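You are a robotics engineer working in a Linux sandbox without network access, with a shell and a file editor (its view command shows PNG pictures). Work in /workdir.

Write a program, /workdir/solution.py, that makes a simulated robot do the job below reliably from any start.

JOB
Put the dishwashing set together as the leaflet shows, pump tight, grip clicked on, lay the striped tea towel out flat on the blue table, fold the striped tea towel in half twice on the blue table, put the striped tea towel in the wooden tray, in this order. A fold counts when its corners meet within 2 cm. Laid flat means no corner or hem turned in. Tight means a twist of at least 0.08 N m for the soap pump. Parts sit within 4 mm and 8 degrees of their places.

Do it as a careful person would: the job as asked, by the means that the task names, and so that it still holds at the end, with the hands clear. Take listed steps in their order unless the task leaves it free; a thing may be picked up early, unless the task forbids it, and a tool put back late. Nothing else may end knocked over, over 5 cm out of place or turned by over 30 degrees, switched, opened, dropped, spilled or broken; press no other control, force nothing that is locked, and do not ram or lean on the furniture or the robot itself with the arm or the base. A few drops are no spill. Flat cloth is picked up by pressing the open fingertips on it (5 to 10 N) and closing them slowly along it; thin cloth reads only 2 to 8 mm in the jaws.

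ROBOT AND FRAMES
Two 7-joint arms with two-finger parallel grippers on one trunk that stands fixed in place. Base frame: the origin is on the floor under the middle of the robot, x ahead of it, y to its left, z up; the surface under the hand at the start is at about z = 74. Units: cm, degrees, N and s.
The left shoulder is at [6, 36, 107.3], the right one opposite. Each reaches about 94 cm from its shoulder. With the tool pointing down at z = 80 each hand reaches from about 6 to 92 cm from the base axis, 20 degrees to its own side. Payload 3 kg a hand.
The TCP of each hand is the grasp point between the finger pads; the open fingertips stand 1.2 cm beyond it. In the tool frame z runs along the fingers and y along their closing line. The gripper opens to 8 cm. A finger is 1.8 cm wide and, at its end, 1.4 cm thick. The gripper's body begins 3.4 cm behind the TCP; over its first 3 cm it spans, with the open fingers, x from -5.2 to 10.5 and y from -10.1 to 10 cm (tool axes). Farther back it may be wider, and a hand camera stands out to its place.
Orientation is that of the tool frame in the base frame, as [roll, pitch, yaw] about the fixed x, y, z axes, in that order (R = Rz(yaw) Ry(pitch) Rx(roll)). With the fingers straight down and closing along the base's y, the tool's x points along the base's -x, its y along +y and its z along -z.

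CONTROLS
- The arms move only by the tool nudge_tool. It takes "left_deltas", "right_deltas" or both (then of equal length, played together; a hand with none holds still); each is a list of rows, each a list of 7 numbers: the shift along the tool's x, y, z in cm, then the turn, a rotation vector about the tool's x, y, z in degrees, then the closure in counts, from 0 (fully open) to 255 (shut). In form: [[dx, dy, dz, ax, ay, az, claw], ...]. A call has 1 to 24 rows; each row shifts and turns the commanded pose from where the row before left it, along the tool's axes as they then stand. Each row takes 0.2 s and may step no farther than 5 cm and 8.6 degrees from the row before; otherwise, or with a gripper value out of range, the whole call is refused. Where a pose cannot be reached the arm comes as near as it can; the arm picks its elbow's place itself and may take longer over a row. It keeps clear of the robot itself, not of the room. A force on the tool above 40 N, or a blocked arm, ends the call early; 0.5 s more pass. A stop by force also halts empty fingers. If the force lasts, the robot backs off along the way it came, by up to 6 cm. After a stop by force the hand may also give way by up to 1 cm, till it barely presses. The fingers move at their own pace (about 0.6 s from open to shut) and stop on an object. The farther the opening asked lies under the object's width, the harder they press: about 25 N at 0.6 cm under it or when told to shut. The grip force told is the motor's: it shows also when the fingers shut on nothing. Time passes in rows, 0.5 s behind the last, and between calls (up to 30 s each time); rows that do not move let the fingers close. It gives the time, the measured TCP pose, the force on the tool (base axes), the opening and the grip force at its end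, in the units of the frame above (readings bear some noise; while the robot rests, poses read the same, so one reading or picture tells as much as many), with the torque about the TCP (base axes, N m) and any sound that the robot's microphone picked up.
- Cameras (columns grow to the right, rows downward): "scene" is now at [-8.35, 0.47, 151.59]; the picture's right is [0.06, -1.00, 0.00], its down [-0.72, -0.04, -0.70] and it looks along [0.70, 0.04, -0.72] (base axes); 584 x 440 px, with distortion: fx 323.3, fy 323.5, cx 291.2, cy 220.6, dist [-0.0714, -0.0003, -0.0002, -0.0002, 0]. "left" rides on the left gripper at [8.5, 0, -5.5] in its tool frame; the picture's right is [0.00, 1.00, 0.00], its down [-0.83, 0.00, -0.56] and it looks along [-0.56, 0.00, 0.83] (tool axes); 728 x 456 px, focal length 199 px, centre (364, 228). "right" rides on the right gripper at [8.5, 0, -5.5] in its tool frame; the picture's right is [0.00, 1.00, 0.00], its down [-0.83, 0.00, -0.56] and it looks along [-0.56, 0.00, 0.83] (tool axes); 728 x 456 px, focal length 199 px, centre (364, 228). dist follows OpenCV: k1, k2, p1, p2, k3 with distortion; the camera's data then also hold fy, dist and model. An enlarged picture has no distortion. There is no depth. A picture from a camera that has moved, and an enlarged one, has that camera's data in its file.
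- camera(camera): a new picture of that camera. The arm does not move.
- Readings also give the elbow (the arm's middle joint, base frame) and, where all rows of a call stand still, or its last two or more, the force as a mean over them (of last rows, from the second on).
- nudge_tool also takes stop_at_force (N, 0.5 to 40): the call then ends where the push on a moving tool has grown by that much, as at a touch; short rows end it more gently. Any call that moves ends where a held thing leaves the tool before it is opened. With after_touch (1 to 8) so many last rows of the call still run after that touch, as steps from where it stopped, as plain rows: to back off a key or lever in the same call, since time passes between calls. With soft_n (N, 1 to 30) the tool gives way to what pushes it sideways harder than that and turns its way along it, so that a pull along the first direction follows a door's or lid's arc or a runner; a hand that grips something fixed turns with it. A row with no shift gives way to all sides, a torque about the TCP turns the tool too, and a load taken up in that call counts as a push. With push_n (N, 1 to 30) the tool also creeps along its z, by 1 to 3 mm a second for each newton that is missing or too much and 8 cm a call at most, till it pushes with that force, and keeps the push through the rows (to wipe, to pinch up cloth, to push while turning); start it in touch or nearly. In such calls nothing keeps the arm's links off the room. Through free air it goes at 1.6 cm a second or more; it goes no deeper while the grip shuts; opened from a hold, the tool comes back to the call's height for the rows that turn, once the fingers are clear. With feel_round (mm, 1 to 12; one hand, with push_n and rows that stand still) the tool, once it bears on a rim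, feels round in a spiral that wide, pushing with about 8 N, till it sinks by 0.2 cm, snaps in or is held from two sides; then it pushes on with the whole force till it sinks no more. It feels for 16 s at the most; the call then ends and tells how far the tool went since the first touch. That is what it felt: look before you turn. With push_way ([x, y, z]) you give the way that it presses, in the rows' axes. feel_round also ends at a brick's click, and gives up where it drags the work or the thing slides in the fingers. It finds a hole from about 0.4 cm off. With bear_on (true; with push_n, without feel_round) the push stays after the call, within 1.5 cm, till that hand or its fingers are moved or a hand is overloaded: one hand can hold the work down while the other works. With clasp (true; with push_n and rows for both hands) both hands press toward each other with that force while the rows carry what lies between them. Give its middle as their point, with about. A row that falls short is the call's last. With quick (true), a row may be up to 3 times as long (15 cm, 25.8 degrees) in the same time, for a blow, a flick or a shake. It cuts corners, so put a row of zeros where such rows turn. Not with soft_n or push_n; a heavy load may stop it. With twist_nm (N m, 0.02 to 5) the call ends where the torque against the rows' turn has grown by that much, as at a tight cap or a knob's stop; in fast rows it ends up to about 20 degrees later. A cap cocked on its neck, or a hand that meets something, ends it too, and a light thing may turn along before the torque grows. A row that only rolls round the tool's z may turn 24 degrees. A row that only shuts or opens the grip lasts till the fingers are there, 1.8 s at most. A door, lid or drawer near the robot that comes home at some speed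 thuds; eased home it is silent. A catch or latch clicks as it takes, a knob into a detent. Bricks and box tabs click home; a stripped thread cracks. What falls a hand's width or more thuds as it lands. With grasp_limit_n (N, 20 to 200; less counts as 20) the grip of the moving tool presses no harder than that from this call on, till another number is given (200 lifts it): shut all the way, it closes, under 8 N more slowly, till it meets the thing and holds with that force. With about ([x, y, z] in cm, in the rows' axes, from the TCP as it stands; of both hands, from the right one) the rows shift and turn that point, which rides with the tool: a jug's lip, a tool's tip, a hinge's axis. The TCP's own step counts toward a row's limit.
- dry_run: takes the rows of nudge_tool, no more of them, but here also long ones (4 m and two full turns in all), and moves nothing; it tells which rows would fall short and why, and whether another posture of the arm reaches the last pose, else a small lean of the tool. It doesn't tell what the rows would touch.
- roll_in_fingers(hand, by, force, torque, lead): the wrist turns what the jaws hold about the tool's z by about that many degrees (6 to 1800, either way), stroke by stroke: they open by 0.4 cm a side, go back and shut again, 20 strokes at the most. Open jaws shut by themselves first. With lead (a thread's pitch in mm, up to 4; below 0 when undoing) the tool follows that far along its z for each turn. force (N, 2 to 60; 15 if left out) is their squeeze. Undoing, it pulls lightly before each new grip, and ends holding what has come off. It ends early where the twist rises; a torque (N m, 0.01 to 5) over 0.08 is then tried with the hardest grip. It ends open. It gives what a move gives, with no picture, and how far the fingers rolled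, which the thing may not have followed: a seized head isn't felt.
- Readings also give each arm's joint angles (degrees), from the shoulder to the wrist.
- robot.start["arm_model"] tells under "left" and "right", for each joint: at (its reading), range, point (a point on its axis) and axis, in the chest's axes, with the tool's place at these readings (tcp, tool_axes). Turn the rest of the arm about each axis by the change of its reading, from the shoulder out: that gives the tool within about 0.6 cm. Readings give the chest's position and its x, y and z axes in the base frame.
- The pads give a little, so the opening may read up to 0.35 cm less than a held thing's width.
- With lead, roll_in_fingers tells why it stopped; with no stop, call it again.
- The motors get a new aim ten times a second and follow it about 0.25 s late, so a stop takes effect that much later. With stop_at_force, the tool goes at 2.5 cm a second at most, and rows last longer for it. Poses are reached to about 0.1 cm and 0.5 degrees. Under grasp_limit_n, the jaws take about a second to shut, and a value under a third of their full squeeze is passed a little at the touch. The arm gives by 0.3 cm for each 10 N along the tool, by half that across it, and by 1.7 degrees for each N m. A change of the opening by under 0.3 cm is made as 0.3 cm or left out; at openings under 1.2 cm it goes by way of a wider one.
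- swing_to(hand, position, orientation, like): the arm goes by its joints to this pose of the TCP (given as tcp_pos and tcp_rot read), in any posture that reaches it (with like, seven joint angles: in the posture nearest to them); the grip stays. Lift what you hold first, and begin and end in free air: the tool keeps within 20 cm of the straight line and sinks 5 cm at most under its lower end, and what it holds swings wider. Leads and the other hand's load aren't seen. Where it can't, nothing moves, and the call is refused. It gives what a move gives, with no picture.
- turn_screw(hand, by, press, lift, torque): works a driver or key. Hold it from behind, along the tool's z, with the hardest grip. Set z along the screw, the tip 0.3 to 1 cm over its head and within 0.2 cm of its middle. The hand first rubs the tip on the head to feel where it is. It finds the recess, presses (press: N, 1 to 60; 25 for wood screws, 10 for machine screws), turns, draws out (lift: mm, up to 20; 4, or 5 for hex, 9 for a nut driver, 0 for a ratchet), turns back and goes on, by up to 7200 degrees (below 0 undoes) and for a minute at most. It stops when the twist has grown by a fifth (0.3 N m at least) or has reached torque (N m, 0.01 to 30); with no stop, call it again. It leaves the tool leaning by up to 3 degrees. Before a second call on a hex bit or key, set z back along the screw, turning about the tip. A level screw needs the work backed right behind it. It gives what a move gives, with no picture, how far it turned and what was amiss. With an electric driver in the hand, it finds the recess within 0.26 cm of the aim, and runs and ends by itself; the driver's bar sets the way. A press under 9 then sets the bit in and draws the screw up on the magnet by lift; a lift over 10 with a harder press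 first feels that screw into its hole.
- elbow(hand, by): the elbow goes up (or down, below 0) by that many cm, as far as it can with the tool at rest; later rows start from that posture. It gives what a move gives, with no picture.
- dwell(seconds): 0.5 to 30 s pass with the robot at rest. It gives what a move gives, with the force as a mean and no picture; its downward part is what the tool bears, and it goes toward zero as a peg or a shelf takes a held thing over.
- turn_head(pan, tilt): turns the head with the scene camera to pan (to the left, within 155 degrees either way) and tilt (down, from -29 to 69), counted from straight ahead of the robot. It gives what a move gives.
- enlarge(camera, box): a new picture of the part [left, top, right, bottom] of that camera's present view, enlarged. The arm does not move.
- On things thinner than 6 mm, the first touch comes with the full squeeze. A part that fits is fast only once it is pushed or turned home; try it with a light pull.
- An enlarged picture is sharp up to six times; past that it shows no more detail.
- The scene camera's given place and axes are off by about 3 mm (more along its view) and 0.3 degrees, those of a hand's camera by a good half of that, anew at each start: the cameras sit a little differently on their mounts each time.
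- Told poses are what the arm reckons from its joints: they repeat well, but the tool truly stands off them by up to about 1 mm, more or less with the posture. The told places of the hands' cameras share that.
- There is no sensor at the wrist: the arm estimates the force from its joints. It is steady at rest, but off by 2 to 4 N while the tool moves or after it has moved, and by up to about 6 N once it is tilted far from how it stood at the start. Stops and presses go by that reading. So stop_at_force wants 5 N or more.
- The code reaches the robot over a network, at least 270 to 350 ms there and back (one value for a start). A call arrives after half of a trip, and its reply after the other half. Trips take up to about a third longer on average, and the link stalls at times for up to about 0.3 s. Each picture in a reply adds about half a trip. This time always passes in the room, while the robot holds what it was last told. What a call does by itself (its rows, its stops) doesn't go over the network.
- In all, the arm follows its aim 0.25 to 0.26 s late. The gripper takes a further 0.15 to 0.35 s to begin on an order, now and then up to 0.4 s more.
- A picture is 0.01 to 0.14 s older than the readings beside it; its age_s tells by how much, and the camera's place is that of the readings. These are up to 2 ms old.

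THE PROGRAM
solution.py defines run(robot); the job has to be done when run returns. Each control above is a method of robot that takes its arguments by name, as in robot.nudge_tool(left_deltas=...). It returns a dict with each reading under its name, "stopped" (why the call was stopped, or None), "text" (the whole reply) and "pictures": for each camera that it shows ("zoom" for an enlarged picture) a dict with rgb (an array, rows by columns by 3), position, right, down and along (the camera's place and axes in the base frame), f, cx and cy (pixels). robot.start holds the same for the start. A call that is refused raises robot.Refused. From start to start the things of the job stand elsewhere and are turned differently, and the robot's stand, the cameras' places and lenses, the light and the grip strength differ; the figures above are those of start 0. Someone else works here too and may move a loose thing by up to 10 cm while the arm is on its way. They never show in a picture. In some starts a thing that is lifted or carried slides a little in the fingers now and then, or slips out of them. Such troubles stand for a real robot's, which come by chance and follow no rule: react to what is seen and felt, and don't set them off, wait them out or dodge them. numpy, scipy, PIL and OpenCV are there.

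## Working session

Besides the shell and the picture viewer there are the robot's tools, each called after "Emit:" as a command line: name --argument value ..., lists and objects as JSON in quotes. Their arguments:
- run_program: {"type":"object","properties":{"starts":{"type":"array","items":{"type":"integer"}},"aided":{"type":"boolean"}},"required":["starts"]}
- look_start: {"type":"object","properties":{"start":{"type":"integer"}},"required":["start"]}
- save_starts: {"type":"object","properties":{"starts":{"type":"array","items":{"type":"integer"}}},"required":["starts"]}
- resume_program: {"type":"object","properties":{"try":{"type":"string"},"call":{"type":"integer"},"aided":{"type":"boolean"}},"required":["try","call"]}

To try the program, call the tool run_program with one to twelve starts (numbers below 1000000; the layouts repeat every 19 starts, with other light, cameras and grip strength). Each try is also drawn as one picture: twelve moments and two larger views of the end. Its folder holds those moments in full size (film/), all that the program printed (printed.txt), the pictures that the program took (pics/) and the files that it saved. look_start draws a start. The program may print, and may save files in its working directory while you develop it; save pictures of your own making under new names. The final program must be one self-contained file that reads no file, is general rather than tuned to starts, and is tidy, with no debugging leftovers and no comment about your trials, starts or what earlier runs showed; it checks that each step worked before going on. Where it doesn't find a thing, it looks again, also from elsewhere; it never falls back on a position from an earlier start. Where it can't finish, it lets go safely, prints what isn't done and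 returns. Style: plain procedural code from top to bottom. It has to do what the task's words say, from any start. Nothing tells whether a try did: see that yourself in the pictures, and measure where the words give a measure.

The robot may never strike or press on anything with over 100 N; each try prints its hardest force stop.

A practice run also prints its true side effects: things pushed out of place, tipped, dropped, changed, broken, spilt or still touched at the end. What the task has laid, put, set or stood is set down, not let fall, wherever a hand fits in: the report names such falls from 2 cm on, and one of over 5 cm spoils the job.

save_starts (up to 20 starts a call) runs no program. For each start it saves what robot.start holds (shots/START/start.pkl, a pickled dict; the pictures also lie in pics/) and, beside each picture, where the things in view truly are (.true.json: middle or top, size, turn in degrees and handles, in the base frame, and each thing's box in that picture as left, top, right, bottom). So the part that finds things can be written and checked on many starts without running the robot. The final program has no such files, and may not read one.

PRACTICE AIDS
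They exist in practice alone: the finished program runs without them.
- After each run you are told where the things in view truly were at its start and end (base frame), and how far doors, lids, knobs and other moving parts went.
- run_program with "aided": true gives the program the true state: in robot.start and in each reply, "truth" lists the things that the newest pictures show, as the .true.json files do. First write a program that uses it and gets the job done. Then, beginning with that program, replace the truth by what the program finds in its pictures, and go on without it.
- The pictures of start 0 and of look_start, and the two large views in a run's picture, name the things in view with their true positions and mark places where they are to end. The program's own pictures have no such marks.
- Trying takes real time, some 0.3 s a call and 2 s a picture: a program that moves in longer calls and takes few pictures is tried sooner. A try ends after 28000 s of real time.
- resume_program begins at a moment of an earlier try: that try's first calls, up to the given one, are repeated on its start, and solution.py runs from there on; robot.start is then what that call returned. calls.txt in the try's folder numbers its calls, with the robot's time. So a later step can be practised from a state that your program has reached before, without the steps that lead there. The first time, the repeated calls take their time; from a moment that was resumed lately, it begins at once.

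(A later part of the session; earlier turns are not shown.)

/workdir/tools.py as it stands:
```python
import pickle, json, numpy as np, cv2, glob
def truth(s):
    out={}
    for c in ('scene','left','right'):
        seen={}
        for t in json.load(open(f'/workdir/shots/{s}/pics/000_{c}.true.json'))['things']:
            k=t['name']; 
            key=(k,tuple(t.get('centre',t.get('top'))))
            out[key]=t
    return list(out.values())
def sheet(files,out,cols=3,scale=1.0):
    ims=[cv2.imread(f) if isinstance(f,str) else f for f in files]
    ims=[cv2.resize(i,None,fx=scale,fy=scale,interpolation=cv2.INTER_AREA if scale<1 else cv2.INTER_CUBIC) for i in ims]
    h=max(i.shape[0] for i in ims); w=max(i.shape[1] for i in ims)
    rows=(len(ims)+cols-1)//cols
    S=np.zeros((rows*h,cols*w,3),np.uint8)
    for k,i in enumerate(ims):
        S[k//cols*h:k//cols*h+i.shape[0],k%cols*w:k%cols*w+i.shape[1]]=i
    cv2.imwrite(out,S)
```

```bash
cd /workdir; python3 -c "
from tools import *
import collections
D=collections.defaultdict(list)
for s in range(19):
    for t in truth(s): D[t['name']].append((s,t))
for k,v in D.items():
    print('==',k)
    for s,t in v:
        print(s,{a:b for a,b in t.items() if a not in('name','box','corners')} if k not in ('x',) else '')
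" | sed -e "s/'//g" -e 's/centre: //; s/foot_top_z/z/; s/size: //' | cut -c1-230
python3 -c "
from tools import *
for s in range(19):
    d=pickle.load(open(f'shots/{s}/start.pkl','rb'))
    print(s,d['left_tcp_pos'],d['left_tcp_rot'],d['right_tcp_pos'],d['chest position'],d['head pan, tilt'],d['pictures']['scene']['position'],d['pictures']['scene']['f'],d['pictures']['left']['f'],d['pictures']['left']['rgb'].shape,d['pictures']['scene']['rgb'].shape)
"
cat > solution.py <<'E'
import numpy as np, cv2
def run(robot):
    r=robot.swing_to(hand='left',position=[35,62,110],orientation=[180,0,180])
    print(r['text'])
    r=robot.swing_to(hand='right',position=[35,-55,110],orientation=[180,0,180])
    print(r['text'])
    r=robot.camera(camera='scene')
    print(r['text'])
    for box in ([165,95,285,200],[165,100,225,150],[220,100,280,150],[165,140,225,195],[220,140,280,195],[110,185,210,275],[200,180,300,275],[290,190,390,285]):
        r=robot.enlarge(camera='scene',box=box)
    print(r['text'], {k:{a:(b if a!='rgb' else b.shape) for a,b in v.items()} for k,v in r['pictures'].items()})
    r=robot.nudge_tool(left_deltas=[[0,0,0,0,0,0,0]])
    print(r['text'], r.keys(), r['pictures'].keys())
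    print(r.get('truth'))
    print(dir(robot))
E
```

```text
== stoneware organizer
0 {[72.3, 38.9, 75.5], [22.0, 8.4, 3.0], yaw: -86.0, tilt: 0, z: [74.0, 77.0]}
1 {[67.2, 25.8, 75.5], [22.0, 8.4, 3.0], yaw: -100.0, tilt: 0, z: [74.0, 77.0]}
2 {[71.3, 22.2, 75.5], [22.0, 8.4, 3.0], yaw: -100.0, tilt: 0, z: [74.0, 77.0]}
3 {[77.5, 32.7, 75.5], [22.0, 8.4, 3.0], yaw: 80.0, tilt: 0, z: [74.0, 77.0]}
4 {[73.0, 41.1, 75.5], [22.0, 8.4, 3.0], yaw: -92.0, tilt: 0, z: [74.0, 77.0]}
5 {[61.5, 32.1, 75.5], [22.0, 8.4, 3.0], yaw: -76.0, tilt: 0, z: [74.0, 77.0]}
6 {[66.1, 18.9, 75.5], [22.0, 8.4, 3.0], yaw: -83.0, tilt: 0, z: [74.0, 77.0]}
7 {[62.0, 34.5, 75.5], [22.0, 8.4, 3.0], yaw: -99.0, tilt: 0, z: [74.0, 77.0]}
8 {[52.4, 30.2, 75.5], [22.0, 8.4, 3.0], yaw: -92.0, tilt: 0, z: [74.0, 77.0]}
9 {[73.2, 5.4, 75.5], [22.0, 8.4, 3.0], yaw: 90.0, tilt: 0, z: [74.0, 77.0]}
10 {[65.8, 24.6, 75.5], [22.0, 8.4, 3.0], yaw: -77.0, tilt: 0, z: [74.0, 77.0]}
11 {[64.4, 38.2, 75.5], [22.0, 8.4, 3.0], yaw: -106.0, tilt: 0, z: [74.0, 77.0]}
12 {[61.8, 16.5, 75.5], [22.0, 8.4, 3.0], yaw: -86.0, tilt: 0, z: [74.0, 77.0]}
13 {[74.0, 48.7, 75.5], [22.0, 8.4, 3.0], yaw: -99.0, tilt: 0, z: [74.0, 77.0]}
14 {[56.1, 29.3, 75.5], [22.0, 8.4, 3.0], yaw: -90.0, tilt: 0, z: [74.0, 77.0]}
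15 {[67.5, 33.5, 75.5], [22.0, 8.4, 3.0], yaw: -96.0, tilt: 0, z: [74.0, 77.0]}
16 {[65.5, 3.6, 75.5], [22.0, 8.4, 3.0], yaw: -91.0, tilt: 0, z: [74.0, 77.0]}
17 {[57.6, 33.3, 75.5], [22.0, 8.4, 3.0], yaw: -98.0, tilt: 0, z: [74.0, 77.0]}
18 {[71.6, 26.5, 75.5], [22.0, 8.4, 3.0], yaw: -102.0, tilt: 0, z: [74.0, 77.0]}
== drain insert
0 {[51.0, 18.2, 76.3], [7.0, 6.4, 4.6], yaw: 153.0, tilt: 0, z: [74.0, 78.6]}
1 {[55.0, 14.7, 76.3], [7.0, 6.4, 4.6], yaw: 22.0, tilt: 0, z: [74.0, 78.6]}
2 {[56.0, 12.5, 76.3], [7.0, 6.4, 4.6], yaw: 54.0, tilt: 0, z: [74.0, 78.6]}
3 {[73.9, -1.6, 76.3], [7.0, 6.4, 4.6], yaw: 38.0, tilt: 0, z: [74.0, 78.6]}
4 {[61.0, 30.7, 76.3], [7.0, 6.4, 4.6], yaw: -87.0, tilt: 0, z: [74.0, 78.6]}
5 {[60.1, 5.3, 76.3], [7.0, 6.4, 4.6], yaw: 55.0, tilt: 0, z: [74.0, 78.6]}
6 {[67.0, 0.8, 76.3], [7.0, 6.4, 4.6], yaw: 6.0, tilt: 0, z: [74.0, 78.6]}
7 {[37.5, 25.8, 76.3], [7.0, 6.4, 4.6], yaw: -167.0, tilt: 0, z: [74.0, 78.6]}
8 {[39.2, 17.0, 76.3], [7.0, 6.4, 4.6], yaw: 87.0, tilt: 0, z: [74.0, 78.6]}
9 {[55.5, -3.5, 76.3], [7.0, 6.4, 4.6], yaw: 98.0, tilt: 0, z: [74.0, 78.6]}
10 {[53.7, 24.6, 76.3], [7.0, 6.4, 4.6], yaw: -87.0, tilt: 0, z: [74.0, 78.6]}
11 {[55.8, 4.0, 76.3], [7.0, 6.4, 4.6], yaw: 68.0, tilt: 0, z: [74.0, 78.6]}
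12 {[49.4, 4.1, 76.3], [7.0, 6.4, 4.6], yaw: 112.0, tilt: 0, z: [74.0, 78.6]}
13 {[65.2, 30.1, 76.3], [7.0, 6.4, 4.6], yaw: -109.0, tilt: 0, z: [74.0, 78.6]}
14 {[45.8, 24.2, 76.3], [7.0, 6.4, 4.6], yaw: -170.0, tilt: 0, z: [74.0, 78.6]}
15 {[43.7, 37.1, 76.3], [7.0, 6.4, 4.6], yaw: 177.0, tilt: 0, z: [74.0, 78.6]}
16 {[67.3, 22.7, 76.3], [7.0, 6.4, 4.6], yaw: -5.0, tilt: 0, z: [74.0, 78.6]}
17 {[49.2, 13.5, 76.3], [7.0, 6.4, 4.6], yaw: 77.0, tilt: 0, z: [74.0, 78.6]}
18 {[58.0, 20.5, 76.3], [7.0, 6.4, 4.6], yaw: -15.0, tilt: 0, z: [74.0, 78.6]}
== scouring pad
0 {[46.0, 51.0, 76.5], [6.4, 2.5, 5.0], yaw: -134.0, tilt: 0, z: [74.0, 79.0]}
0 {[59.6, 36.7, 76.5], [6.4, 2.5, 5.0], yaw: 12.0, tilt: 0, z: [74.0, 79.0]}
1 {[51.8, 48.2, 76.5], [6.4, 2.5, 5.0], yaw: 82.0, tilt: 0, z: [74.0, 79.0]}
1 {[37.7, 17.4, 76.5], [6.4, 2.5, 5.0], yaw: 99.0, tilt: 0, z: [74.0, 79.0]}
2 {[44.9, 31.0, 76.5], [6.4, 2.5, 5.0], yaw: 121.0, tilt: 0, z: [74.0, 79.0]}
2 {[50.7, 25.5, 76.5], [6.4, 2.5, 5.0], yaw: 86.0, tilt: 0, z: [74.0, 79.0]}
3 {[71.6, 16.2, 76.5], [6.4, 2.5, 5.0], yaw: -5.0, tilt: 0, z: [74.0, 79.0]}
3 {[61.1, 25.7, 76.5], [6.4, 2.5, 5.0], yaw: 144.0, tilt: 0, z: [74.0, 79.0]}
4 {[50.8, 60.4, 76.5], [6.4, 2.5, 5.0], yaw: 88.0, tilt: 0, z: [74.0, 79.0]}
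4 {[47.0, 33.0, 76.5], [6.4, 2.5, 5.0], yaw: -153.0, tilt: 0, z: [74.0, 79.0]}
5 {[52.7, 47.8, 76.5], [6.4, 2.5, 5.0], yaw: -7.0, tilt: 0, z: [74.0, 79.0]}
5 {[36.2, 34.3, 76.5], [6.4, 2.5, 5.0], yaw: 120.0, tilt: 0, z: [74.0, 79.0]}
6 {[50.6, 45.2, 76.5], [6.4, 2.5, 5.0], yaw: -153.0, tilt: 0, z: [74.0, 79.0]}
6 {[52.0, 23.6, 76.5], [6.4, 2.5, 5.0], yaw: -15.0, tilt: 0, z: [74.0, 79.0]}
7 {[56.5, 55.7, 76.5], [6.4, 2.5, 5.0], yaw: -74.0, tilt: 0, z: [74.0, 79.0]}
7 {[58.3, 15.9, 76.5], [6.4, 2.5, 5.0], yaw: 32.0, tilt: 0, z: [74.0, 79.0]}
8 {[34.3, 46.5, 76.5], [6.4, 2.5, 5.0], yaw: -8.0, tilt: 0, z: [74.0, 79.0]}
8 {[28.9, 1.3, 76.5], [6.4, 2.5, 5.0], yaw: -70.0, tilt: 0, z: [74.0, 79.0]}
9 {[46.8, -0.1, 76.5], [6.4, 2.5, 5.0], yaw: 52.0, tilt: 0, z: [74.0, 79.0]}
9 {[49.2, 26.5, 76.5], [6.4, 2.5, 5.0], yaw: 113.0, tilt: 0, z: [74.0, 79.0]}
10 {[40.5, 53.4, 76.5], [6.4, 2.5, 5.0], yaw: 92.0, tilt: 0, z: [74.0, 79.0]}
10 {[40.5, 29.7, 76.5], [6.4, 2.5, 5.0], yaw: -40.0, tilt: 0, z: [74.0, 79.0]}
11 {[41.5, 18.5, 76.5], [6.4, 2.5, 5.0], yaw: 11.0, tilt: 0, z: [74.0, 79.0]}
11 {[43.9, 47.5, 76.5], [6.4, 2.5, 5.0], yaw: -65.0, tilt: 0, z: [74.0, 79.0]}
12 {[36.9, 23.6, 76.5], [6.4, 2.5, 5.0], yaw: 180.0, tilt: 0, z: [74.0, 79.0]}
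12 {[46.5, 34.2, 76.5], [6.4, 2.5, 5.0], yaw: 15.0, tilt: 0, z: [74.0, 79.0]}
13 {[58.6, 51.9, 76.5], [6.4, 2.5, 5.0], yaw: 146.0, tilt: 0, z: [74.0, 79.0]}
13 {[51.7, 45.8, 76.5], [6.4, 2.5, 5.0], yaw: 94.0, tilt: 0, z: [74.0, 79.0]}
14 {[36.7, 44.7, 76.5], [6.4, 2.5, 5.0], yaw: -20.0, tilt: 0, z: [74.0, 79.0]}
14 {[28.7, 37.6, 76.5], [6.4, 2.5, 5.0], yaw: 82.0, tilt: 0, z: [74.0, 79.0]}
15 {[42.6, 43.6, 76.5], [6.4, 2.5, 5.0], yaw: 3.0, tilt: 0, z: [74.0, 79.0]}
15 {[47.6, 6.7, 76.5], [6.4, 2.5, 5.0], yaw: -93.0, tilt: 0, z: [74.0, 79.0]}
16 {[41.1, 22.0, 76.5], [6.4, 2.5, 5.0], yaw: 108.0, tilt: 0, z: [74.0, 79.0]}
16 {[54.8, 11.4, 76.5], [6.4, 2.5, 5.0], yaw: -118.0, tilt: 0, z: [74.0, 79.0]}
17 {[38.2, 11.5, 76.5], [6.4, 2.5, 5.0], yaw: 115.0, tilt: 0, z: [74.0, 79.0]}
17 {[33.7, 26.5, 76.5], [6.4, 2.5, 5.0], yaw: 155.0, tilt: 0, z: [74.0, 79.0]}
18 {[64.9, 45.8, 76.5], [6.4, 2.5, 5.0], yaw: -130.0, tilt: 0, z: [74.0, 79.0]}
18 {[47.2, 13.4, 76.5], [6.4, 2.5, 5.0], yaw: -122.0, tilt: 0, z: [74.0, 79.0]}
== amber soap bottle
0 {[70.3, 21.3, 79.1], [4.8, 4.8, 10.2], yaw: 14.0, tilt: 0, z: [74.0, 84.2]}
1 {[63.6, 2.2, 79.1], [4.8, 4.8, 10.2], yaw: 140.0, tilt: 0, z: [74.0, 84.2]}
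2 {[59.6, 0.3, 79.1], [4.8, 4.8, 10.2], yaw: -158.0, tilt: 0, z: [74.0, 84.2]}
3 {[51.3, 37.5, 79.1], [4.8, 4.8, 10.2], yaw: 23.0, tilt: 0, z: [74.0, 84.2]}
4 {[62.7, 42.2, 79.1], [4.8, 4.8, 10.2], yaw: 67.0, tilt: 0, z: [74.0, 84.2]}
5 {[47.6, 30.0, 79.1], [4.8, 4.8, 10.2], yaw: -81.0, tilt: 0, z: [74.0, 84.2]}
6 {[55.4, 15.4, 79.1], [4.8, 4.8, 10.2], yaw: 164.0, tilt: 0, z: [74.0, 84.2]}
7 {[49.7, 24.2, 79.1], [4.8, 4.8, 10.2], yaw: -96.0, tilt: 0, z: [74.0, 84.2]}
8 {[36.1, 28.3, 79.1], [4.8, 4.8, 10.2], yaw: -70.0, tilt: 0, z: [74.0, 84.2]}
9 {[61.2, 27.1, 79.1], [4.8, 4.8, 10.2], yaw: -173.0, tilt: 0, z: [74.0, 84.2]}
10 {[40.2, 38.1, 79.1], [4.8, 4.8, 10.2], yaw: 140.0, tilt: 0, z: [74.0, 84.2]}
11 {[46.1, 12.3, 79.1], [4.8, 4.8, 10.2], yaw: -93.0, tilt: 0, z: [74.0, 84.2]}
12 {[36.7, 36.8, 79.1], [4.8, 4.8, 10.2], yaw: -87.0, tilt: 0, z: [74.0, 84.2]}
13 {[73.9, 24.8, 79.1], [4.8, 4.8, 10.2], yaw: -162.0, tilt: 0, z: [74.0, 84.2]}
14 {[42.7, 34.2, 79.1], [4.8, 4.8, 10.2], yaw: -108.0, tilt: 0, z: [74.0, 84.2]}
15 {[69.5, 3.9, 79.1], [4.8, 4.8, 10.2], yaw: -62.0, tilt: 0, z: [74.0, 84.2]}
16 {[59.4, 41.9, 79.1], [4.8, 4.8, 10.2], yaw: 127.0, tilt: 0, z: [74.0, 84.2]}
17 {[45.9, 24.8, 79.1], [4.8, 4.8, 10.2], yaw: -103.0, tilt: 0, z: [74.0, 84.2]}
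18 {[70.8, -2.8, 79.1], [4.8, 4.8, 10.2], yaw: 87.0, tilt: 0, z: [74.0, 84.2]}
== brush cup
0 {[46.0, -0.1, 75.4], [5.2, 5.2, 2.9], yaw: 93.0, tilt: 0, z: [74.0, 76.9]}
1 {[44.5, -2.9, 75.4], [5.2, 5.2, 2.9], yaw: 171.0, tilt: 0, z: [74.0, 76.9]}
2 {[57.9, 24.8, 75.4], [5.2, 5.2, 2.9], yaw: 114.0, tilt: 0, z: [74.0, 76.9]}
3 {[52.4, 26.6, 75.4], [5.2, 5.2, 2.9], yaw: -131.0, tilt: 0, z: [74.0, 76.9]}
4 {[52.2, 25.5, 75.4], [5.2, 5.2, 2.9], yaw: -6.0, tilt: 0, z: [74.0, 76.9]}
5 {[45.3, 54.6, 75.4], [5.2, 5.2, 2.9], yaw: -76.0, tilt: 0, z: [74.0, 76.9]}
6 {[53.4, 0.1, 75.4], [5.2, 5.2, 2.9], yaw: -63.0, tilt: 0, z: [74.0, 76.9]}
7 {[38.1, 50.3, 75.4], [5.2, 5.2, 2.9], yaw: -94.0, tilt: 0, z: [74.0, 76.9]}
8 {[47.8, 53.2, 75.4], [5.2, 5.2, 2.9], yaw: -74.0, tilt: 0, z: [74.0, 76.9]}
9 {[47.5, -10.1, 75.4], [5.2, 5.2, 2.9], yaw: 0.0, tilt: 0, z: [74.0, 76.9]}
10 {[50.8, 9.9, 75.4], [5.2, 5.2, 2.9], yaw: 22.0, tilt: 0, z: [74.0, 76.9]}
11 {[50.3, 28.2, 75.4], [5.2, 5.2, 2.9], yaw: -11.0, tilt: 0, z: [74.0, 76.9]}
12 {[38.5, 10.1, 75.4], [5.2, 5.2, 2.9], yaw: 123.0, tilt: 0, z: [74.0, 76.9]}
13 {[53.1, 24.4, 75.4], [5.2, 5.2, 2.9], yaw: -54.0, tilt: 0, z: [74.0, 76.9]}
14 {[32.9, 21.5, 75.4], [5.2, 5.2, 2.9], yaw: -67.0, tilt: 0, z: [74.0, 76.9]}
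15 {[48.1, 19.1, 75.4], [5.2, 5.2, 2.9], yaw: -27.0, tilt: 0, z: [74.0, 76.9]}
16 {[45.3, 3.4, 75.4], [5.2, 5.2, 2.9], yaw: 150.0, tilt: 0, z: [74.0, 76.9]}
17 {[28.3, 17.5, 75.4], [5.2, 5.2, 2.9], yaw: 65.0, tilt: 0, z: [74.0, 76.9]}
18 {[47.3, -3.6, 75.4], [5.2, 5.2, 2.9], yaw: 3.0, tilt: 0, z: [74.0, 76.9]}
== dish soap cake
0 {[51.3, 7.6, 74.6], [4.2, 4.2, 1.2], yaw: 22.0, tilt: 0, z: [74.0, 75.2]}
1 {[53.5, 3.5, 74.6], [4.2, 4.2, 1.2], yaw: -10.0, tilt: 0, z: [74.0, 75.2]}
2 {[67.6, -0.1, 74.6], [4.2, 4.2, 1.2], yaw: 73.0, tilt: 0, z: [74.0, 75.2]}
3 {[53.9, -8.7, 74.6], [4.2, 4.2, 1.2], yaw: -96.0, tilt: 0, z: [74.0, 75.2]}
4 {[73.2, 22.6, 74.6], [4.2, 4.2, 1.2], yaw: -83.0, tilt: 0, z: [74.0, 75.2]}
5 {[49.4, 11.0, 74.6], [4.2, 4.2, 1.2], yaw: 120.0, tilt: 0, z: [74.0, 75.2]}
6 {[43.6, -2.4, 74.6], [4.2, 4.2, 1.2], yaw: 164.0, tilt: 0, z: [74.0, 75.2]}
7 {[36.8, 14.7, 74.6], [4.2, 4.2, 1.2], yaw: 103.0, tilt: 0, z: [74.0, 75.2]}
8 {[62.0, 7.2, 74.6], [4.2, 4.2, 1.2], yaw: -95.0, tilt: 0, z: [74.0, 75.2]}
9 {[64.5, -8.8, 74.6], [4.2, 4.2, 1.2], yaw: 12.0, tilt: 0, z: [74.0, 75.2]}
10 {[67.8, 8.2, 74.6], [4.2, 4.2, 1.2], yaw: 56.0, tilt: 0, z: [74.0, 75.2]}
11 {[67.0, 8.7, 74.6], [4.2, 4.2, 1.2], yaw: 136.0, tilt: 0, z: [74.0, 75.2]}
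12 {[51.0, -6.7, 74.6], [4.2, 4.2, 1.2], yaw: 5.0, tilt: 0, z: [74.0, 75.2]}
13 {[77.2, 12.8, 74.6], [4.2, 4.2, 1.2], yaw: 103.0, tilt: 0, z: [74.0, 75.2]}
14 {[53.9, 11.6, 74.6], [4.2, 4.2, 1.2], yaw: -135.0, tilt: 0, z: [74.0, 75.2]}
15 {[64.9, 11.9, 74.6], [4.2, 4.2, 1.2], yaw: 83.0, tilt: 0, z: [74.0, 75.2]}
16 {[55.6, -6.4, 74.6], [4.2, 4.2, 1.2], yaw: -48.0, tilt: 0, z: [74.0, 75.2]}
17 {[38.2, -0.8, 74.6], [4.2, 4.2, 1.2], yaw: -77.0, tilt: 0, z: [74.0, 75.2]}
18 {[54.3, 8.9, 74.6], [4.2, 4.2, 1.2], yaw: -20.0, tilt: 0, z: [74.0, 75.2]}
== pot brush head
0 {[66.8, 8.9, 76.3], [4.2, 4.2, 4.6], yaw: 142.0, tilt: 0, z: [74.0, 78.6]}
1 {[44.2, 7.5, 76.3], [4.2, 4.2, 4.6], yaw: 13.0, tilt: 0, z: [74.0, 78.6]}
2 {[45.4, 13.6, 76.3], [4.2, 4.2, 4.6], yaw: 118.0, tilt: 0, z: [74.0, 78.6]}
3 {[55.9, 6.4, 76.3], [4.2, 4.2, 4.6], yaw: 38.0, tilt: 0, z: [74.0, 78.6]}
4 {[56.5, 15.4, 76.3], [4.2, 4.2, 4.6], yaw: -155.0, tilt: 0, z: [74.0, 78.6]}
5 {[39.0, 2.0, 76.3], [4.2, 4.2, 4.6], yaw: 55.0, tilt: 0, z: [74.0, 78.6]}
6 {[37.8, 8.9, 76.3], [4.2, 4.2, 4.6], yaw: -75.0, tilt: 0, z: [74.0, 78.6]}
7 {[36.1, 4.8, 76.3], [4.2, 4.2, 4.6], yaw: 165.0, tilt: 0, z: [74.0, 78.6]}
8 {[29.3, 22.8, 76.3], [4.2, 4.2, 4.6], yaw: 177.0, tilt: 0, z: [74.0, 78.6]}
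9 {[46.7, -26.1, 76.3], [4.2, 4.2, 4.6], yaw: 62.0, tilt: 0, z: [74.0, 78.6]}
10 {[42.8, 13.8, 76.3], [4.2, 4.2, 4.6], yaw: -138.0, tilt: 0, z: [74.0, 78.6]}
11 {[58.1, 14.9, 76.3], [4.2, 4.2, 4.6], yaw: 172.0, tilt: 0, z: [74.0, 78.6]}
12 {[43.2, -5.6, 76.3], [4.2, 4.2, 4.6], yaw: -116.0, tilt: 0, z: [74.0, 78.6]}
13 {[49.7, 15.7, 76.3], [4.2, 4.2, 4.6], yaw: 177.0, tilt: 0, z: [74.0, 78.6]}
14 {[35.9, 5.1, 76.3], [4.2, 4.2, 4.6], yaw: 169.0, tilt: 0, z: [74.0, 78.6]}
15 {[40.5, 11.7, 76.3], [4.2, 4.2, 4.6], yaw: -6.0, tilt: 0, z: [74.0, 78.6]}
16 {[40.5, 13.0, 76.3], [4.2, 4.2, 4.6], yaw: 46.0, tilt: 0, z: [74.0, 78.6]}
17 {[59.8, 14.9, 76.3], [4.2, 4.2, 4.6], yaw: 82.0, tilt: 0, z: [74.0, 78.6]}
18 {[47.1, 21.9, 76.3], [4.2, 4.2, 4.6], yaw: -96.0, tilt: 0, z: [74.0, 78.6]}
== soap pump
0 {[53.5, 52.7, 76.2], [3.6, 5.4, 12.0], yaw: 91.0, tilt: 102, z: [72.7, 79.7]}
1 {[63.9, 43.1, 76.2], [3.6, 5.4, 12.0], yaw: -26.0, tilt: 102, z: [72.7, 79.7]}
2 {[43.0, 43.6, 76.2], [3.6, 5.4, 12.0], yaw: 127.0, tilt: 102, z: [72.7, 79.7]}
3 {[64.8, 42.6, 76.2], [3.6, 5.4, 12.0], yaw: 24.0, tilt: 102, z: [72.7, 79.7]}
4 {[63.2, 55.7, 76.2], [3.6, 5.4, 12.0], yaw: 96.0, tilt: 102, z: [72.7, 79.7]}
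5 {[46.2, 39.8, 81.5], [3.6, 5.4, 12.0], yaw: -89.0, tilt: 0, z: [75.5, 87.5]}
6 {[46.5, 12.5, 76.2], [3.6, 5.4, 12.0], yaw: -78.0, tilt: 102, z: [72.7, 79.7]}
7 {[43.8, 11.3, 76.2], [3.6, 5.4, 12.0], yaw: -129.0, tilt: 102, z: [72.7, 79.7]}
8 {[43.6, 8.3, 76.2], [3.6, 5.4, 12.0], yaw: 119.0, tilt: 102, z: [72.7, 79.7]}
9 {[61.6, 11.7, 76.2], [3.6, 5.4, 12.0], yaw: 125.0, tilt: 102, z: [72.7, 79.7]}
10 {[57.6, 47.7, 76.2], [3.6, 5.4, 12.0], yaw: 100.0, tilt: 102, z: [72.7, 79.7]}
11 {[41.3, 25.9, 76.2], [3.6, 5.4, 12.0], yaw: -136.0, tilt: 102, z: [72.7, 79.7]}
12 {[53.3, 32.8, 76.2], [3.6, 5.4, 12.0], yaw: 96.0, tilt: 102, z: [72.7, 79.7]}
13 {[62.1, 15.0, 76.2], [3.6, 5.4, 12.0], yaw: -138.0, tilt: 102, z: [72.7, 79.7]}
14 {[50.8, 52.6, 76.5], [3.6, 5.4, 12.0], yaw: 174.0, tilt: 102, z: [73.2, 79.7]}
15 {[56.8, 46.8, 76.2], [3.6, 5.4, 12.0], yaw: 25.0, tilt: 102, z: [72.8, 79.6]}
16 {[61.1, 26.5, 76.2], [3.6, 5.4, 12.0], yaw: -103.0, tilt: 102, z: [72.7, 79.7]}
17 {[47.3, 40.7, 76.3], [3.6, 5.4, 12.0], yaw: 126.0, tilt: 102, z: [73.2, 79.5]}
18 {[51.2, 6.6, 76.2], [3.6, 5.4, 12.0], yaw: 33.0, tilt: 102, z: [72.7, 79.7]}
== pot brush grip
0 {[61.6, 27.3, 75.8], [3.6, 3.6, 3.7], yaw: 153.0, tilt: 0, z: [74.0, 77.7]}
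1 {[44.2, 21.7, 75.8], [3.6, 3.6, 3.7], yaw: -38.0, tilt: 0, z: [74.0, 77.7]}
2 {[49.9, 4.2, 75.8], [3.6, 3.6, 3.7], yaw: 2.0, tilt: 0, z: [74.0, 77.7]}
3 {[67.2, 10.0, 75.8], [3.6, 3.6, 3.7], yaw: 177.0, tilt: 0, z: [74.0, 77.7]}
4 {[62.8, 21.9, 75.8], [3.6, 3.6, 3.7], yaw: -13.0, tilt: 0, z: [74.0, 77.7]}
5 {[50.8, 20.6, 75.8], [3.6, 3.6, 3.7], yaw: -172.0, tilt: 0, z: [74.0, 77.7]}
6 {[44.5, -8.6, 75.8], [3.6, 3.6, 3.7], yaw: 94.0, tilt: 0, z: [74.0, 77.7]}
7 {[61.1, 8.5, 75.8], [3.6, 3.6, 3.7], yaw: 93.0, tilt: 0, z: [74.0, 77.7]}
8 {[42.0, 1.3, 75.8], [3.6, 3.6, 3.7], yaw: 135.0, tilt: 0, z: [74.0, 77.7]}
9 {[57.9, -13.9, 75.8], [3.6, 3.6, 3.7], yaw: 149.0, tilt: 0, z: [74.0, 77.7]}
10 {[41.4, 6.7, 75.8], [3.6, 3.6, 3.7], yaw: 68.0, tilt: 0, z: [74.0, 77.7]}
11 {[42.1, 4.2, 75.8], [3.6, 3.6, 3.7], yaw: -154.0, tilt: 0, z: [74.0, 77.7]}
12 {[58.4, -4.3, 75.8], [3.6, 3.6, 3.7], yaw: 50.0, tilt: 0, z: [74.0, 77.7]}
13 {[70.6, 8.3, 75.8], [3.6, 3.6, 3.7], yaw: -51.0, tilt: 0, z: [74.0, 77.7]}
14 {[35.8, 38.2, 75.8], [3.6, 3.6, 3.7], yaw: -178.0, tilt: 0, z: [74.0, 77.7]}
15 {[49.9, 29.9, 75.8], [3.6, 3.6, 3.7], yaw: 3.0, tilt: 0, z: [74.0, 77.7]}
16 {[53.0, 2.5, 75.8], [3.6, 3.6, 3.7], yaw: -159.0, tilt: 0, z: [74.0, 77.7]}
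17 {[37.0, 19.3, 75.8], [3.6, 3.6, 3.7], yaw: -72.0, tilt: 0, z: [74.0, 77.7]}
18 {[61.5, -1.3, 75.8], [3.6, 3.6, 3.7], yaw: 40.0, tilt: 0, z: [74.0, 77.7]}
== striped tea towel
0 {[61.8, -8.9, 76.6], top_z: 81.6, own_corners: [[64.7, -10.4, 74.1], [75.6, -5.8, 75.5], [60.9, -2.7, 77.4], [51.1, -17.7, 74.1]], lies_open: 0.18}
1 {[59.4, -14.2, 76.2], top_z: 81.0, own_corners: [[62.3, -16.7, 74.9], [74.3, -15.9, 76.1], [62.3, -9.5, 77.8], [43.2, -16.9, 74.1]], lies_open: 0.2}
2 {[67.2, -18.9, 76.6], top_z: 81.3, own_corners: [[68.8, -17.4, 74.6], [80.2, -15.6, 76.6], [68.4, -12.4, 76.0], [52.2, -23.0, 74.4]], lies_open: 0.17}
3 {[63.5, -16.3, 76.3], top_z: 80.3, own_corners: [[66.7, -16.2, 74.4], [77.5, -11.3, 75.4], [61.4, -9.2, 77.4], [56.0, -26.3, 74.1]], lies_open: 0.2}
4 {[61.0, 1.3, 76.7], top_z: 82.1, own_corners: [[62.8, 0.4, 75.8], [73.2, 4.6, 75.5], [57.4, 6.9, 78.6], [57.2, -7.7, 74.9]], lies_open: 0.16}
5 {[56.4, -10.0, 76.6], top_z: 82.0, own_corners: [[58.9, -8.7, 74.4], [70.2, -6.3, 75.8], [55.7, -4.3, 76.8], [48.8, -19.1, 74.1]], lies_open: 0.17}
6 {[57.5, -15.7, 76.5], top_z: 82.3, own_corners: [[61.5, -17.9, 74.4], [73.4, -11.3, 74.1], [57.6, -10.1, 77.0], [44.0, -23.7, 75.7]], lies_open: 0.21}
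7 {[50.8, -6.6, 76.8], top_z: 81.8, own_corners: [[52.8, -5.5, 74.9], [63.9, -2.9, 75.5], [50.9, -1.2, 78.5], [42.2, -15.3, 74.8]], lies_open: 0.16}
8 {[50.1, -10.1, 76.6], top_z: 81.7, own_corners: [[52.2, -12.4, 74.1], [63.7, -11.3, 75.1], [51.7, -4.0, 78.7], [38.2, -18.0, 74.1]], lies_open: 0.19}
9 {[61.1, -33.9, 76.4], top_z: 81.7, own_corners: [[64.0, -33.2, 75.1], [76.3, -34.0, 75.5], [61.8, -26.8, 76.9], [48.6, -40.7, 74.1]], lies_open: 0.2}
10 {[59.6, -10.9, 76.6], top_z: 81.4, own_corners: [[61.8, -11.2, 75.4], [73.0, -6.7, 75.2], [60.3, -4.8, 78.3], [48.2, -20.4, 74.1]], lies_open: 0.19}
11 {[64.6, -13.6, 76.4], top_z: 80.9, own_corners: [[68.2, -16.6, 74.4], [79.1, -12.1, 74.1], [62.9, -7.5, 76.9], [49.4, -21.9, 74.1]], lies_open: 0.2}
12 {[51.1, -22.5, 76.5], top_z: 81.9, own_corners: [[53.2, -21.4, 75.0], [64.2, -19.7, 76.9], [46.2, -19.4, 77.3], [41.8, -35.2, 74.5]], lies_open: 0.19}
13 {[70.5, -8.0, 76.5], top_z: 82.0, own_corners: [[72.2, -9.8, 75.5], [84.9, -4.2, 75.4], [71.2, -1.4, 78.4], [53.9, -14.4, 74.1]], lies_open: 0.2}
14 {[48.9, -5.9, 76.4], top_z: 81.3, own_corners: [[52.1, -7.8, 74.1], [61.3, -0.6, 76.2], [48.1, -2.8, 80.3], [37.9, -16.8, 74.1]], lies_open: 0.18}
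15 {[55.6, -11.1, 76.5], top_z: 81.1, own_corners: [[59.8, -13.2, 74.1], [66.1, -4.3, 74.7], [54.6, -3.0, 75.3], [48.7, -18.8, 74.2]], lies_open: 0.2}
16 {[64.1, -17.9, 76.6], top_z: 81.0, own_corners: [[65.4, -19.9, 75.4], [77.1, -18.3, 74.1], [65.5, -12.3, 79.4], [56.7, -25.1, 75.2]], lies_open: 0.18}
17 {[55.8, -10.2, 76.4], top_z: 81.2, own_corners: [[59.5, -12.6, 74.1], [69.9, -7.2, 75.4], [59.7, -3.7, 77.6], [46.7, -16.6, 77.6]], lies_open: 0.19}
18 {[68.0, -15.7, 76.7], top_z: 81.3, own_corners: [[69.4, -14.0, 74.3], [78.9, -8.5, 76.7], [66.7, -10.9, 79.8], [62.1, -27.8, 74.1]], lies_open: 0.16}
== blue table
0 {top: [69.9, 5.0, 74.0], [118.0, 57.8], yaw: -90.0}
1 {top: [64.9, -5.0, 74.0], [118.0, 57.8], yaw: -90.0}
2 {top: [69.9, -5.0, 74.0], [118.0, 57.8], yaw: -90.0}
3 {top: [74.9, -5.0, 74.0], [118.0, 57.8], yaw: -90.0}
4 {top: [69.9, 10.0, 74.0], [118.0, 57.8], yaw: -90.0}
5 {top: [59.9, 0.0, 74.0], [118.0, 57.8], yaw: -90.0}
6 {top: [64.9, -5.0, 74.0], [118.0, 57.8], yaw: -90.0}
7 {top: [59.9, 5.0, 74.0], [118.0, 57.8], yaw: -90.0}
8 {top: [54.9, 0.0, 74.0], [118.0, 57.8], yaw: -90.0}
9 {top: [69.9, -25.0, 74.0], [118.0, 57.8], yaw: -90.0}
10 {top: [64.9, 0.0, 74.0], [118.0, 57.8], yaw: -90.0}
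11 {top: [64.9, 0.0, 74.0], [118.0, 57.8], yaw: -90.0}
12 {top: [59.9, -15.0, 74.0], [118.0, 57.8], yaw: -90.0}
13 {top: [74.9, 5.0, 74.0], [118.0, 57.8], yaw: -90.0}
14 {top: [54.9, 5.0, 74.0], [118.0, 57.8], yaw: -90.0}
15 {top: [64.9, 0.0, 74.0], [118.0, 57.8], yaw: -90.0}
16 {top: [64.9, -10.0, 74.0], [118.0, 57.8], yaw: -90.0}
17 {top: [54.9, 0.0, 74.0], [118.0, 57.8], yaw: -90.0}
18 {top: [69.9, -5.0, 74.0], [118.0, 57.8], yaw: -90.0}
== tray
0 {top: [60.0, -32.0, 74.5], [21.0, 28.0], yaw: -90.0}
1 {top: [55.0, -42.0, 74.5], [21.0, 28.0], yaw: -90.0}
2 {top: [60.0, -42.0, 74.5], [21.0, 28.0], yaw: -90.0}
3 {top: [65.0, -42.0, 74.5], [21.0, 28.0], yaw: -90.0}
4 {top: [60.0, -27.0, 74.5], [21.0, 28.0], yaw: -90.0}
5 {top: [50.0, -37.0, 74.5], [21.0, 28.0], yaw: -90.0}
6 {top: [55.0, -42.0, 74.5], [21.0, 28.0], yaw: -90.0}
7 {top: [50.0, -32.0, 74.5], [21.0, 28.0], yaw: -90.0}
8 {top: [45.0, -37.0, 74.5], [21.0, 28.0], yaw: -90.0}
9 {top: [60.0, -62.0, 74.5], [21.0, 28.0], yaw: -90.0}
10 {top: [55.0, -37.0, 74.5], [21.0, 28.0], yaw: -90.0}
11 {top: [55.0, -37.0, 74.5], [21.0, 28.0], yaw: -90.0}
12 {top: [50.0, -52.0, 74.5], [21.0, 28.0], yaw: -90.0}
13 {top: [65.0, -32.0, 74.5], [21.0, 28.0], yaw: -90.0}
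14 {top: [45.0, -32.0, 74.5], [21.0, 28.0], yaw: -90.0}
15 {top: [55.0, -37.0, 74.5], [21.0, 28.0], yaw: -90.0}
16 {top: [55.0, -47.0, 74.5], [21.0, 28.0], yaw: -90.0}
17 {top: [45.0, -37.0, 74.5], [21.0, 28.0], yaw: -90.0}
18 {top: [60.0, -42.0, 74.5], [21.0, 28.0], yaw: -90.0}
== pump stand
0 {[57.1, 44.2, 78.2], [6.8, 7.2, 8.5], yaw: -88.0, tilt: 0, z: [74.0, 82.5]}
1 {[55.4, 37.0, 78.2], [6.8, 7.2, 8.5], yaw: -100.0, tilt: 0, z: [74.0, 82.5]}
2 {[57.5, 34.0, 78.2], [6.8, 7.2, 8.5], yaw: -90.0, tilt: 0, z: [74.0, 82.5]}
3 {[60.9, 37.1, 78.2], [6.8, 7.2, 8.5], yaw: -98.0, tilt: 0, z: [74.0, 82.5]}
4 {[59.7, 50.4, 78.2], [6.8, 7.2, 8.5], yaw: -92.0, tilt: 0, z: [74.0, 82.5]}
5 {[47.1, 39.8, 78.2], [6.8, 7.2, 8.5], yaw: -89.0, tilt: 0, z: [74.0, 82.5]}
6 {[52.5, 34.0, 78.2], [6.8, 7.2, 8.5], yaw: -90.0, tilt: 0, z: [74.0, 82.5]}
7 {[47.5, 44.0, 78.2], [6.8, 7.2, 8.5], yaw: -90.0, tilt: 0, z: [74.0, 82.5]}
8 {[42.5, 39.0, 78.2], [6.8, 7.2, 8.5], yaw: -90.0, tilt: 0, z: [74.0, 82.5]}
9 {[57.1, 14.0, 78.2], [6.8, 7.2, 8.5], yaw: -103.0, tilt: 0, z: [74.0, 82.5]}
10 {[53.4, 43.2, 78.2], [6.8, 7.2, 8.5], yaw: -115.0, tilt: 0, z: [74.0, 82.5]}
11 {[52.5, 39.0, 78.2], [6.8, 7.2, 8.5], yaw: -90.0, tilt: 0, z: [74.0, 82.5]}
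12 {[47.7, 24.6, 78.2], [6.8, 7.2, 8.5], yaw: -86.0, tilt: 0, z: [74.0, 82.5]}
13 {[62.5, 44.0, 78.2], [6.8, 7.2, 8.5], yaw: -90.0, tilt: 0, z: [74.0, 82.5]}
14 {[51.1, 47.4, 78.2], [6.8, 7.2, 8.5], yaw: -61.0, tilt: 0, z: [74.0, 82.5]}
15 {[54.3, 41.0, 78.2], [6.8, 7.2, 8.5], yaw: -69.0, tilt: 0, z: [74.0, 82.5]}
16 {[52.5, 29.0, 78.2], [6.8, 7.2, 8.5], yaw: -90.0, tilt: 0, z: [74.0, 82.5]}
17 {[42.4, 39.1, 78.2], [6.8, 7.2, 8.5], yaw: -89.0, tilt: 0, z: [74.0, 82.5]}
18 {[57.5, 34.0, 78.2], [6.8, 7.2, 8.5], yaw: -90.0, tilt: 0, z: [74.0, 82.5]}
== wooden tray
0 {[60.0, -32.0, 75.1], [22.0, 29.0, 2.2], yaw: -90.0, tilt: 0, z: [74.0, 76.2]}
1 {[55.0, -42.0, 75.1], [22.0, 29.0, 2.2], yaw: -90.0, tilt: 0, z: [74.0, 76.2]}
2 {[60.0, -42.0, 75.1], [22.0, 29.0, 2.2], yaw: -90.0, tilt: 0, z: [74.0, 76.2]}
3 {[65.0, -42.0, 75.1], [22.0, 29.0, 2.2], yaw: -90.0, tilt: 0, z: [74.0, 76.2]}
4 {[60.0, -27.0, 75.1], [22.0, 29.0, 2.2], yaw: -90.0, tilt: 0, z: [74.0, 76.2]}
6 {[55.0, -42.0, 75.1], [22.0, 29.0, 2.2], yaw: -90.0, tilt: 0, z: [74.0, 76.2]}
7 {[50.0, -32.0, 75.1], [22.0, 29.0, 2.2], yaw: -90.0, tilt: 0, z: [74.0, 76.2]}
8 {[45.0, -37.0, 75.1], [22.0, 29.0, 2.2], yaw: -90.0, tilt: 0, z: [74.0, 76.2]}
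10 {[55.0, -37.0, 75.1], [22.0, 29.0, 2.2], yaw: -90.0, tilt: 0, z: [74.0, 76.2]}
11 {[55.0, -37.0, 75.1], [22.0, 29.0, 2.2], yaw: -90.0, tilt: 0, z: [74.0, 76.2]}
13 {[65.0, -32.0, 75.1], [22.0, 29.0, 2.2], yaw: -90.0, tilt: 0, z: [74.0, 76.2]}
14 {[45.0, -32.0, 75.1], [22.0, 29.0, 2.2], yaw: -90.0, tilt: 0, z: [74.0, 76.2]}
15 {[55.0, -37.0, 75.1], [22.0, 29.0, 2.2], yaw: -90.0, tilt: 0, z: [74.0, 76.2]}
16 {[55.0, -47.0, 75.1], [22.0, 29.0, 2.2], yaw: -90.0, tilt: 0, z: [74.0, 76.2]}
17 {[45.0, -37.0, 75.1], [22.0, 29.0, 2.2], yaw: -90.0, tilt: 0, z: [74.0, 76.2]}
18 {[60.0, -42.0, 75.1], [22.0, 29.0, 2.2], yaw: -90.0, tilt: 0, z: [74.0, 76.2]}
== leaflet
1 {[84.9, 21.9, 87.3], [42.0, 19.3, 26.5], yaw: -89.0, tilt: 0, z: [74.0, 100.5]}
2 {[89.1, 27.2, 87.3], [42.0, 19.3, 26.5], yaw: -89.0, tilt: 0, z: [74.0, 100.5]}
5 {[80.2, 28.7, 87.3], [42.0, 19.3, 26.5], yaw: -90.0, tilt: 0, z: [74.0, 100.5]}
6 {[83.9, 24.7, 87.3], [42.0, 19.3, 26.5], yaw: -88.0, tilt: 0, z: [74.0, 100.5]}
7 {[79.7, 34.6, 87.3], [42.0, 19.3, 26.5], yaw: -91.0, tilt: 0, z: [74.0, 100.5]}
8 {[72.5, 35.5, 87.3], [42.0, 19.3, 26.5], yaw: -85.0, tilt: 0, z: [74.0, 100.5]}
10 {[84.6, 27.5, 87.3], [42.0, 19.3, 26.5], yaw: -89.0, tilt: 0, z: [74.0, 100.5]}
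11 {[83.8, 29.4, 87.3], [42.0, 19.3, 26.5], yaw: -90.0, tilt: 0, z: [74.0, 100.5]}
12 {[78.6, 3.2, 87.3], [42.0, 19.3, 26.5], yaw: -90.0, tilt: 0, z: [74.0, 100.5]}
13 {[92.5, 31.3, 87.3], [42.0, 19.3, 26.5], yaw: -88.0, tilt: 0, z: [74.0, 100.5]}
14 {[72.8, 25.4, 87.3], [42.0, 19.3, 26.5], yaw: -93.0, tilt: 0, z: [74.0, 100.5]}
15 {[84.7, 28.0, 87.3], [42.0, 19.3, 26.5], yaw: -90.0, tilt: 0, z: [74.0, 100.5]}
16 {[82.9, 18.1, 87.3], [42.0, 19.3, 26.5], yaw: -90.0, tilt: 0, z: [74.0, 100.5]}
17 {[74.9, 31.0, 87.3], [42.0, 19.3, 26.5], yaw: -90.0, tilt: 0, z: [74.0, 100.5]}
0 [45.53, 30.23, 105.12] [-179.9, 0.0, -179.9] [65.31, -13.32, 103.78] [-0.01, 0.02, 107.3] [3.3, 45.8] [ -8.35   0.47 151.59] 323.3 198.9 (456, 728, 3) (440, 584, 3)
1 [54.08, 31.62, 109.23] [-179.8, 0.1, -180.0] [65.14, -21.72, 108.24] [0.02, 0.0, 107.31] [-2.7, 48.1] [ -8.53  -0.37 151.28] 305.0 198.9 (456, 728, 3) (440, 584, 3)
2 [62.62, 28.14, 101.58] [-180.0, 0.0, 180.0] [59.19, -24.48, 104.52] [0.0, 0.01, 107.3] [-2.4, 46.0] [ -8.36  -0.33 151.56] 290.3 198.9 (456, 728, 3) (440, 584, 3)
3 [49.85, 24.93, 109.43] [-180.0, 0.0, -180.0] [63.92, -17.02, 108.16] [-0.0, -0.02, 107.3] [-2.4, 43.6] [ -8.17  -0.34 151.9 ] 293.2 198.9 (456, 728, 3) (440, 584, 3)
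4 [44.48, 34.01, 103.85] [180.0, 0.0, 179.9] [64.38, -1.36, 105.32] [0.01, -0.01, 107.27] [6.2, 46.7] [ -8.45   0.86 151.47] 340.3 198.9 (456, 728, 3) (440, 584, 3)
5 [55.5, 35.04, 107.64] [-180.0, 0.0, -180.0] [40.52, -6.44, 107.04] [0.01, -0.01, 107.31] [-0.9, 50.6] [-8.7600e+00 -1.2000e-01  1.5093e+02] 289.7 198.9 (456, 728, 3) (440, 584, 3)
6 [49.95, 19.24, 102.27] [180.0, 0.0, 180.0] [56.4, -29.12, 100.71] [0.01, 0.01, 107.3] [-3.1, 49.3] [ -8.65  -0.42 151.1 ] 277.6 198.9 (456, 728, 3) (440, 584, 3)
7 [52.52, 31.75, 106.44] [180.0, 0.0, -180.0] [60.98, -13.28, 106.61] [0.01, -0.01, 107.3] [3.7, 51.0] [ -8.8    0.5  150.89] 275.3 198.9 (456, 728, 3) (440, 584, 3)
8 [44.97, 25.93, 103.83] [-180.0, 0.0, -180.0] [65.93, -19.84, 108.89] [0.02, 0.01, 107.29] [-0.1, 52.7] [-8.9600e+00 -2.0000e-02  1.5066e+02] 337.4 198.9 (456, 728, 3) (440, 584, 3)
9 [40.75, 5.28, 107.23] [180.0, 0.0, 180.0] [40.31, -32.43, 109.76] [-0.0, -0.01, 107.3] [-3.5, 42.5] [ -8.09  -0.5  152.06] 306.6 198.9 (456, 728, 3) (440, 584, 3)
10 [53.12, 28.06, 104.37] [-180.0, 0.1, -180.0] [62.5, -14.01, 106.54] [-0.02, -0.01, 107.31] [1.3, 48.9] [ -8.6    0.19 151.17] 281.1 198.9 (456, 728, 3) (440, 584, 3)
11 [46.6, 24.69, 104.91] [-180.0, 0.0, 180.0] [57.04, -12.31, 101.2] [-0.0, -0.01, 107.3] [0.9, 48.0] [-8.5200e+00  1.3000e-01  1.5129e+02] 290.0 198.9 (456, 728, 3) (440, 584, 3)
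12 [58.52, 13.24, 109.42] [180.0, -0.1, 179.9] [64.05, -25.96, 109.57] [0.02, -0.0, 107.29] [-12.2, 51.2] [ -8.98  -1.6  150.85] 294.3 198.9 (456, 728, 3) (440, 584, 3)
13 [58.5, 35.25, 109.84] [-180.0, 0.0, -180.0] [51.7, -13.71, 105.7] [-0.02, 0.0, 107.28] [3.2, 43.8] [ -8.19   0.46 151.88] 324.2 198.9 (456, 728, 3) (440, 584, 3)
14 [45.26, 28.36, 110.71] [180.0, 0.0, 180.0] [40.9, -3.29, 105.77] [0.02, 0.01, 107.3] [3.4, 51.6] [ -8.86   0.45 150.8 ] 307.9 198.9 (456, 728, 3) (440, 584, 3)
15 [61.2, 29.0, 107.08] [-180.0, -0.1, -180.0] [65.95, -20.03, 102.37] [-0.02, -0.0, 107.3] [0.7, 48.4] [-8.5600e+00  9.0000e-02  1.5123e+02] 320.4 198.9 (456, 728, 3) (440, 584, 3)
16 [64.45, 17.3, 104.02] [180.0, 0.0, -180.0] [62.53, -26.58, 103.52] [0.01, -0.0, 107.3] [-6.7, 49.3] [ -8.69  -0.9  151.11] 327.3 198.9 (456, 728, 3) (440, 584, 3)
17 [46.22, 26.52, 108.6] [-180.0, 0.0, -180.0] [50.23, -18.76, 102.4] [0.0, 0.01, 107.29] [-0.8, 53.0] [-8.9900e+00 -1.1000e-01  1.5062e+02] 286.4 198.9 (456, 728, 3) (440, 584, 3)
18 [48.76, 25.51, 104.54] [-179.9, 0.1, -180.0] [53.78, -27.53, 104.77] [-0.01, -0.01, 107.29] [-4.3, 46.5] [ -8.41  -0.59 151.49] 303.8 198.9 (456, 728, 3) (440, 584, 3)
```

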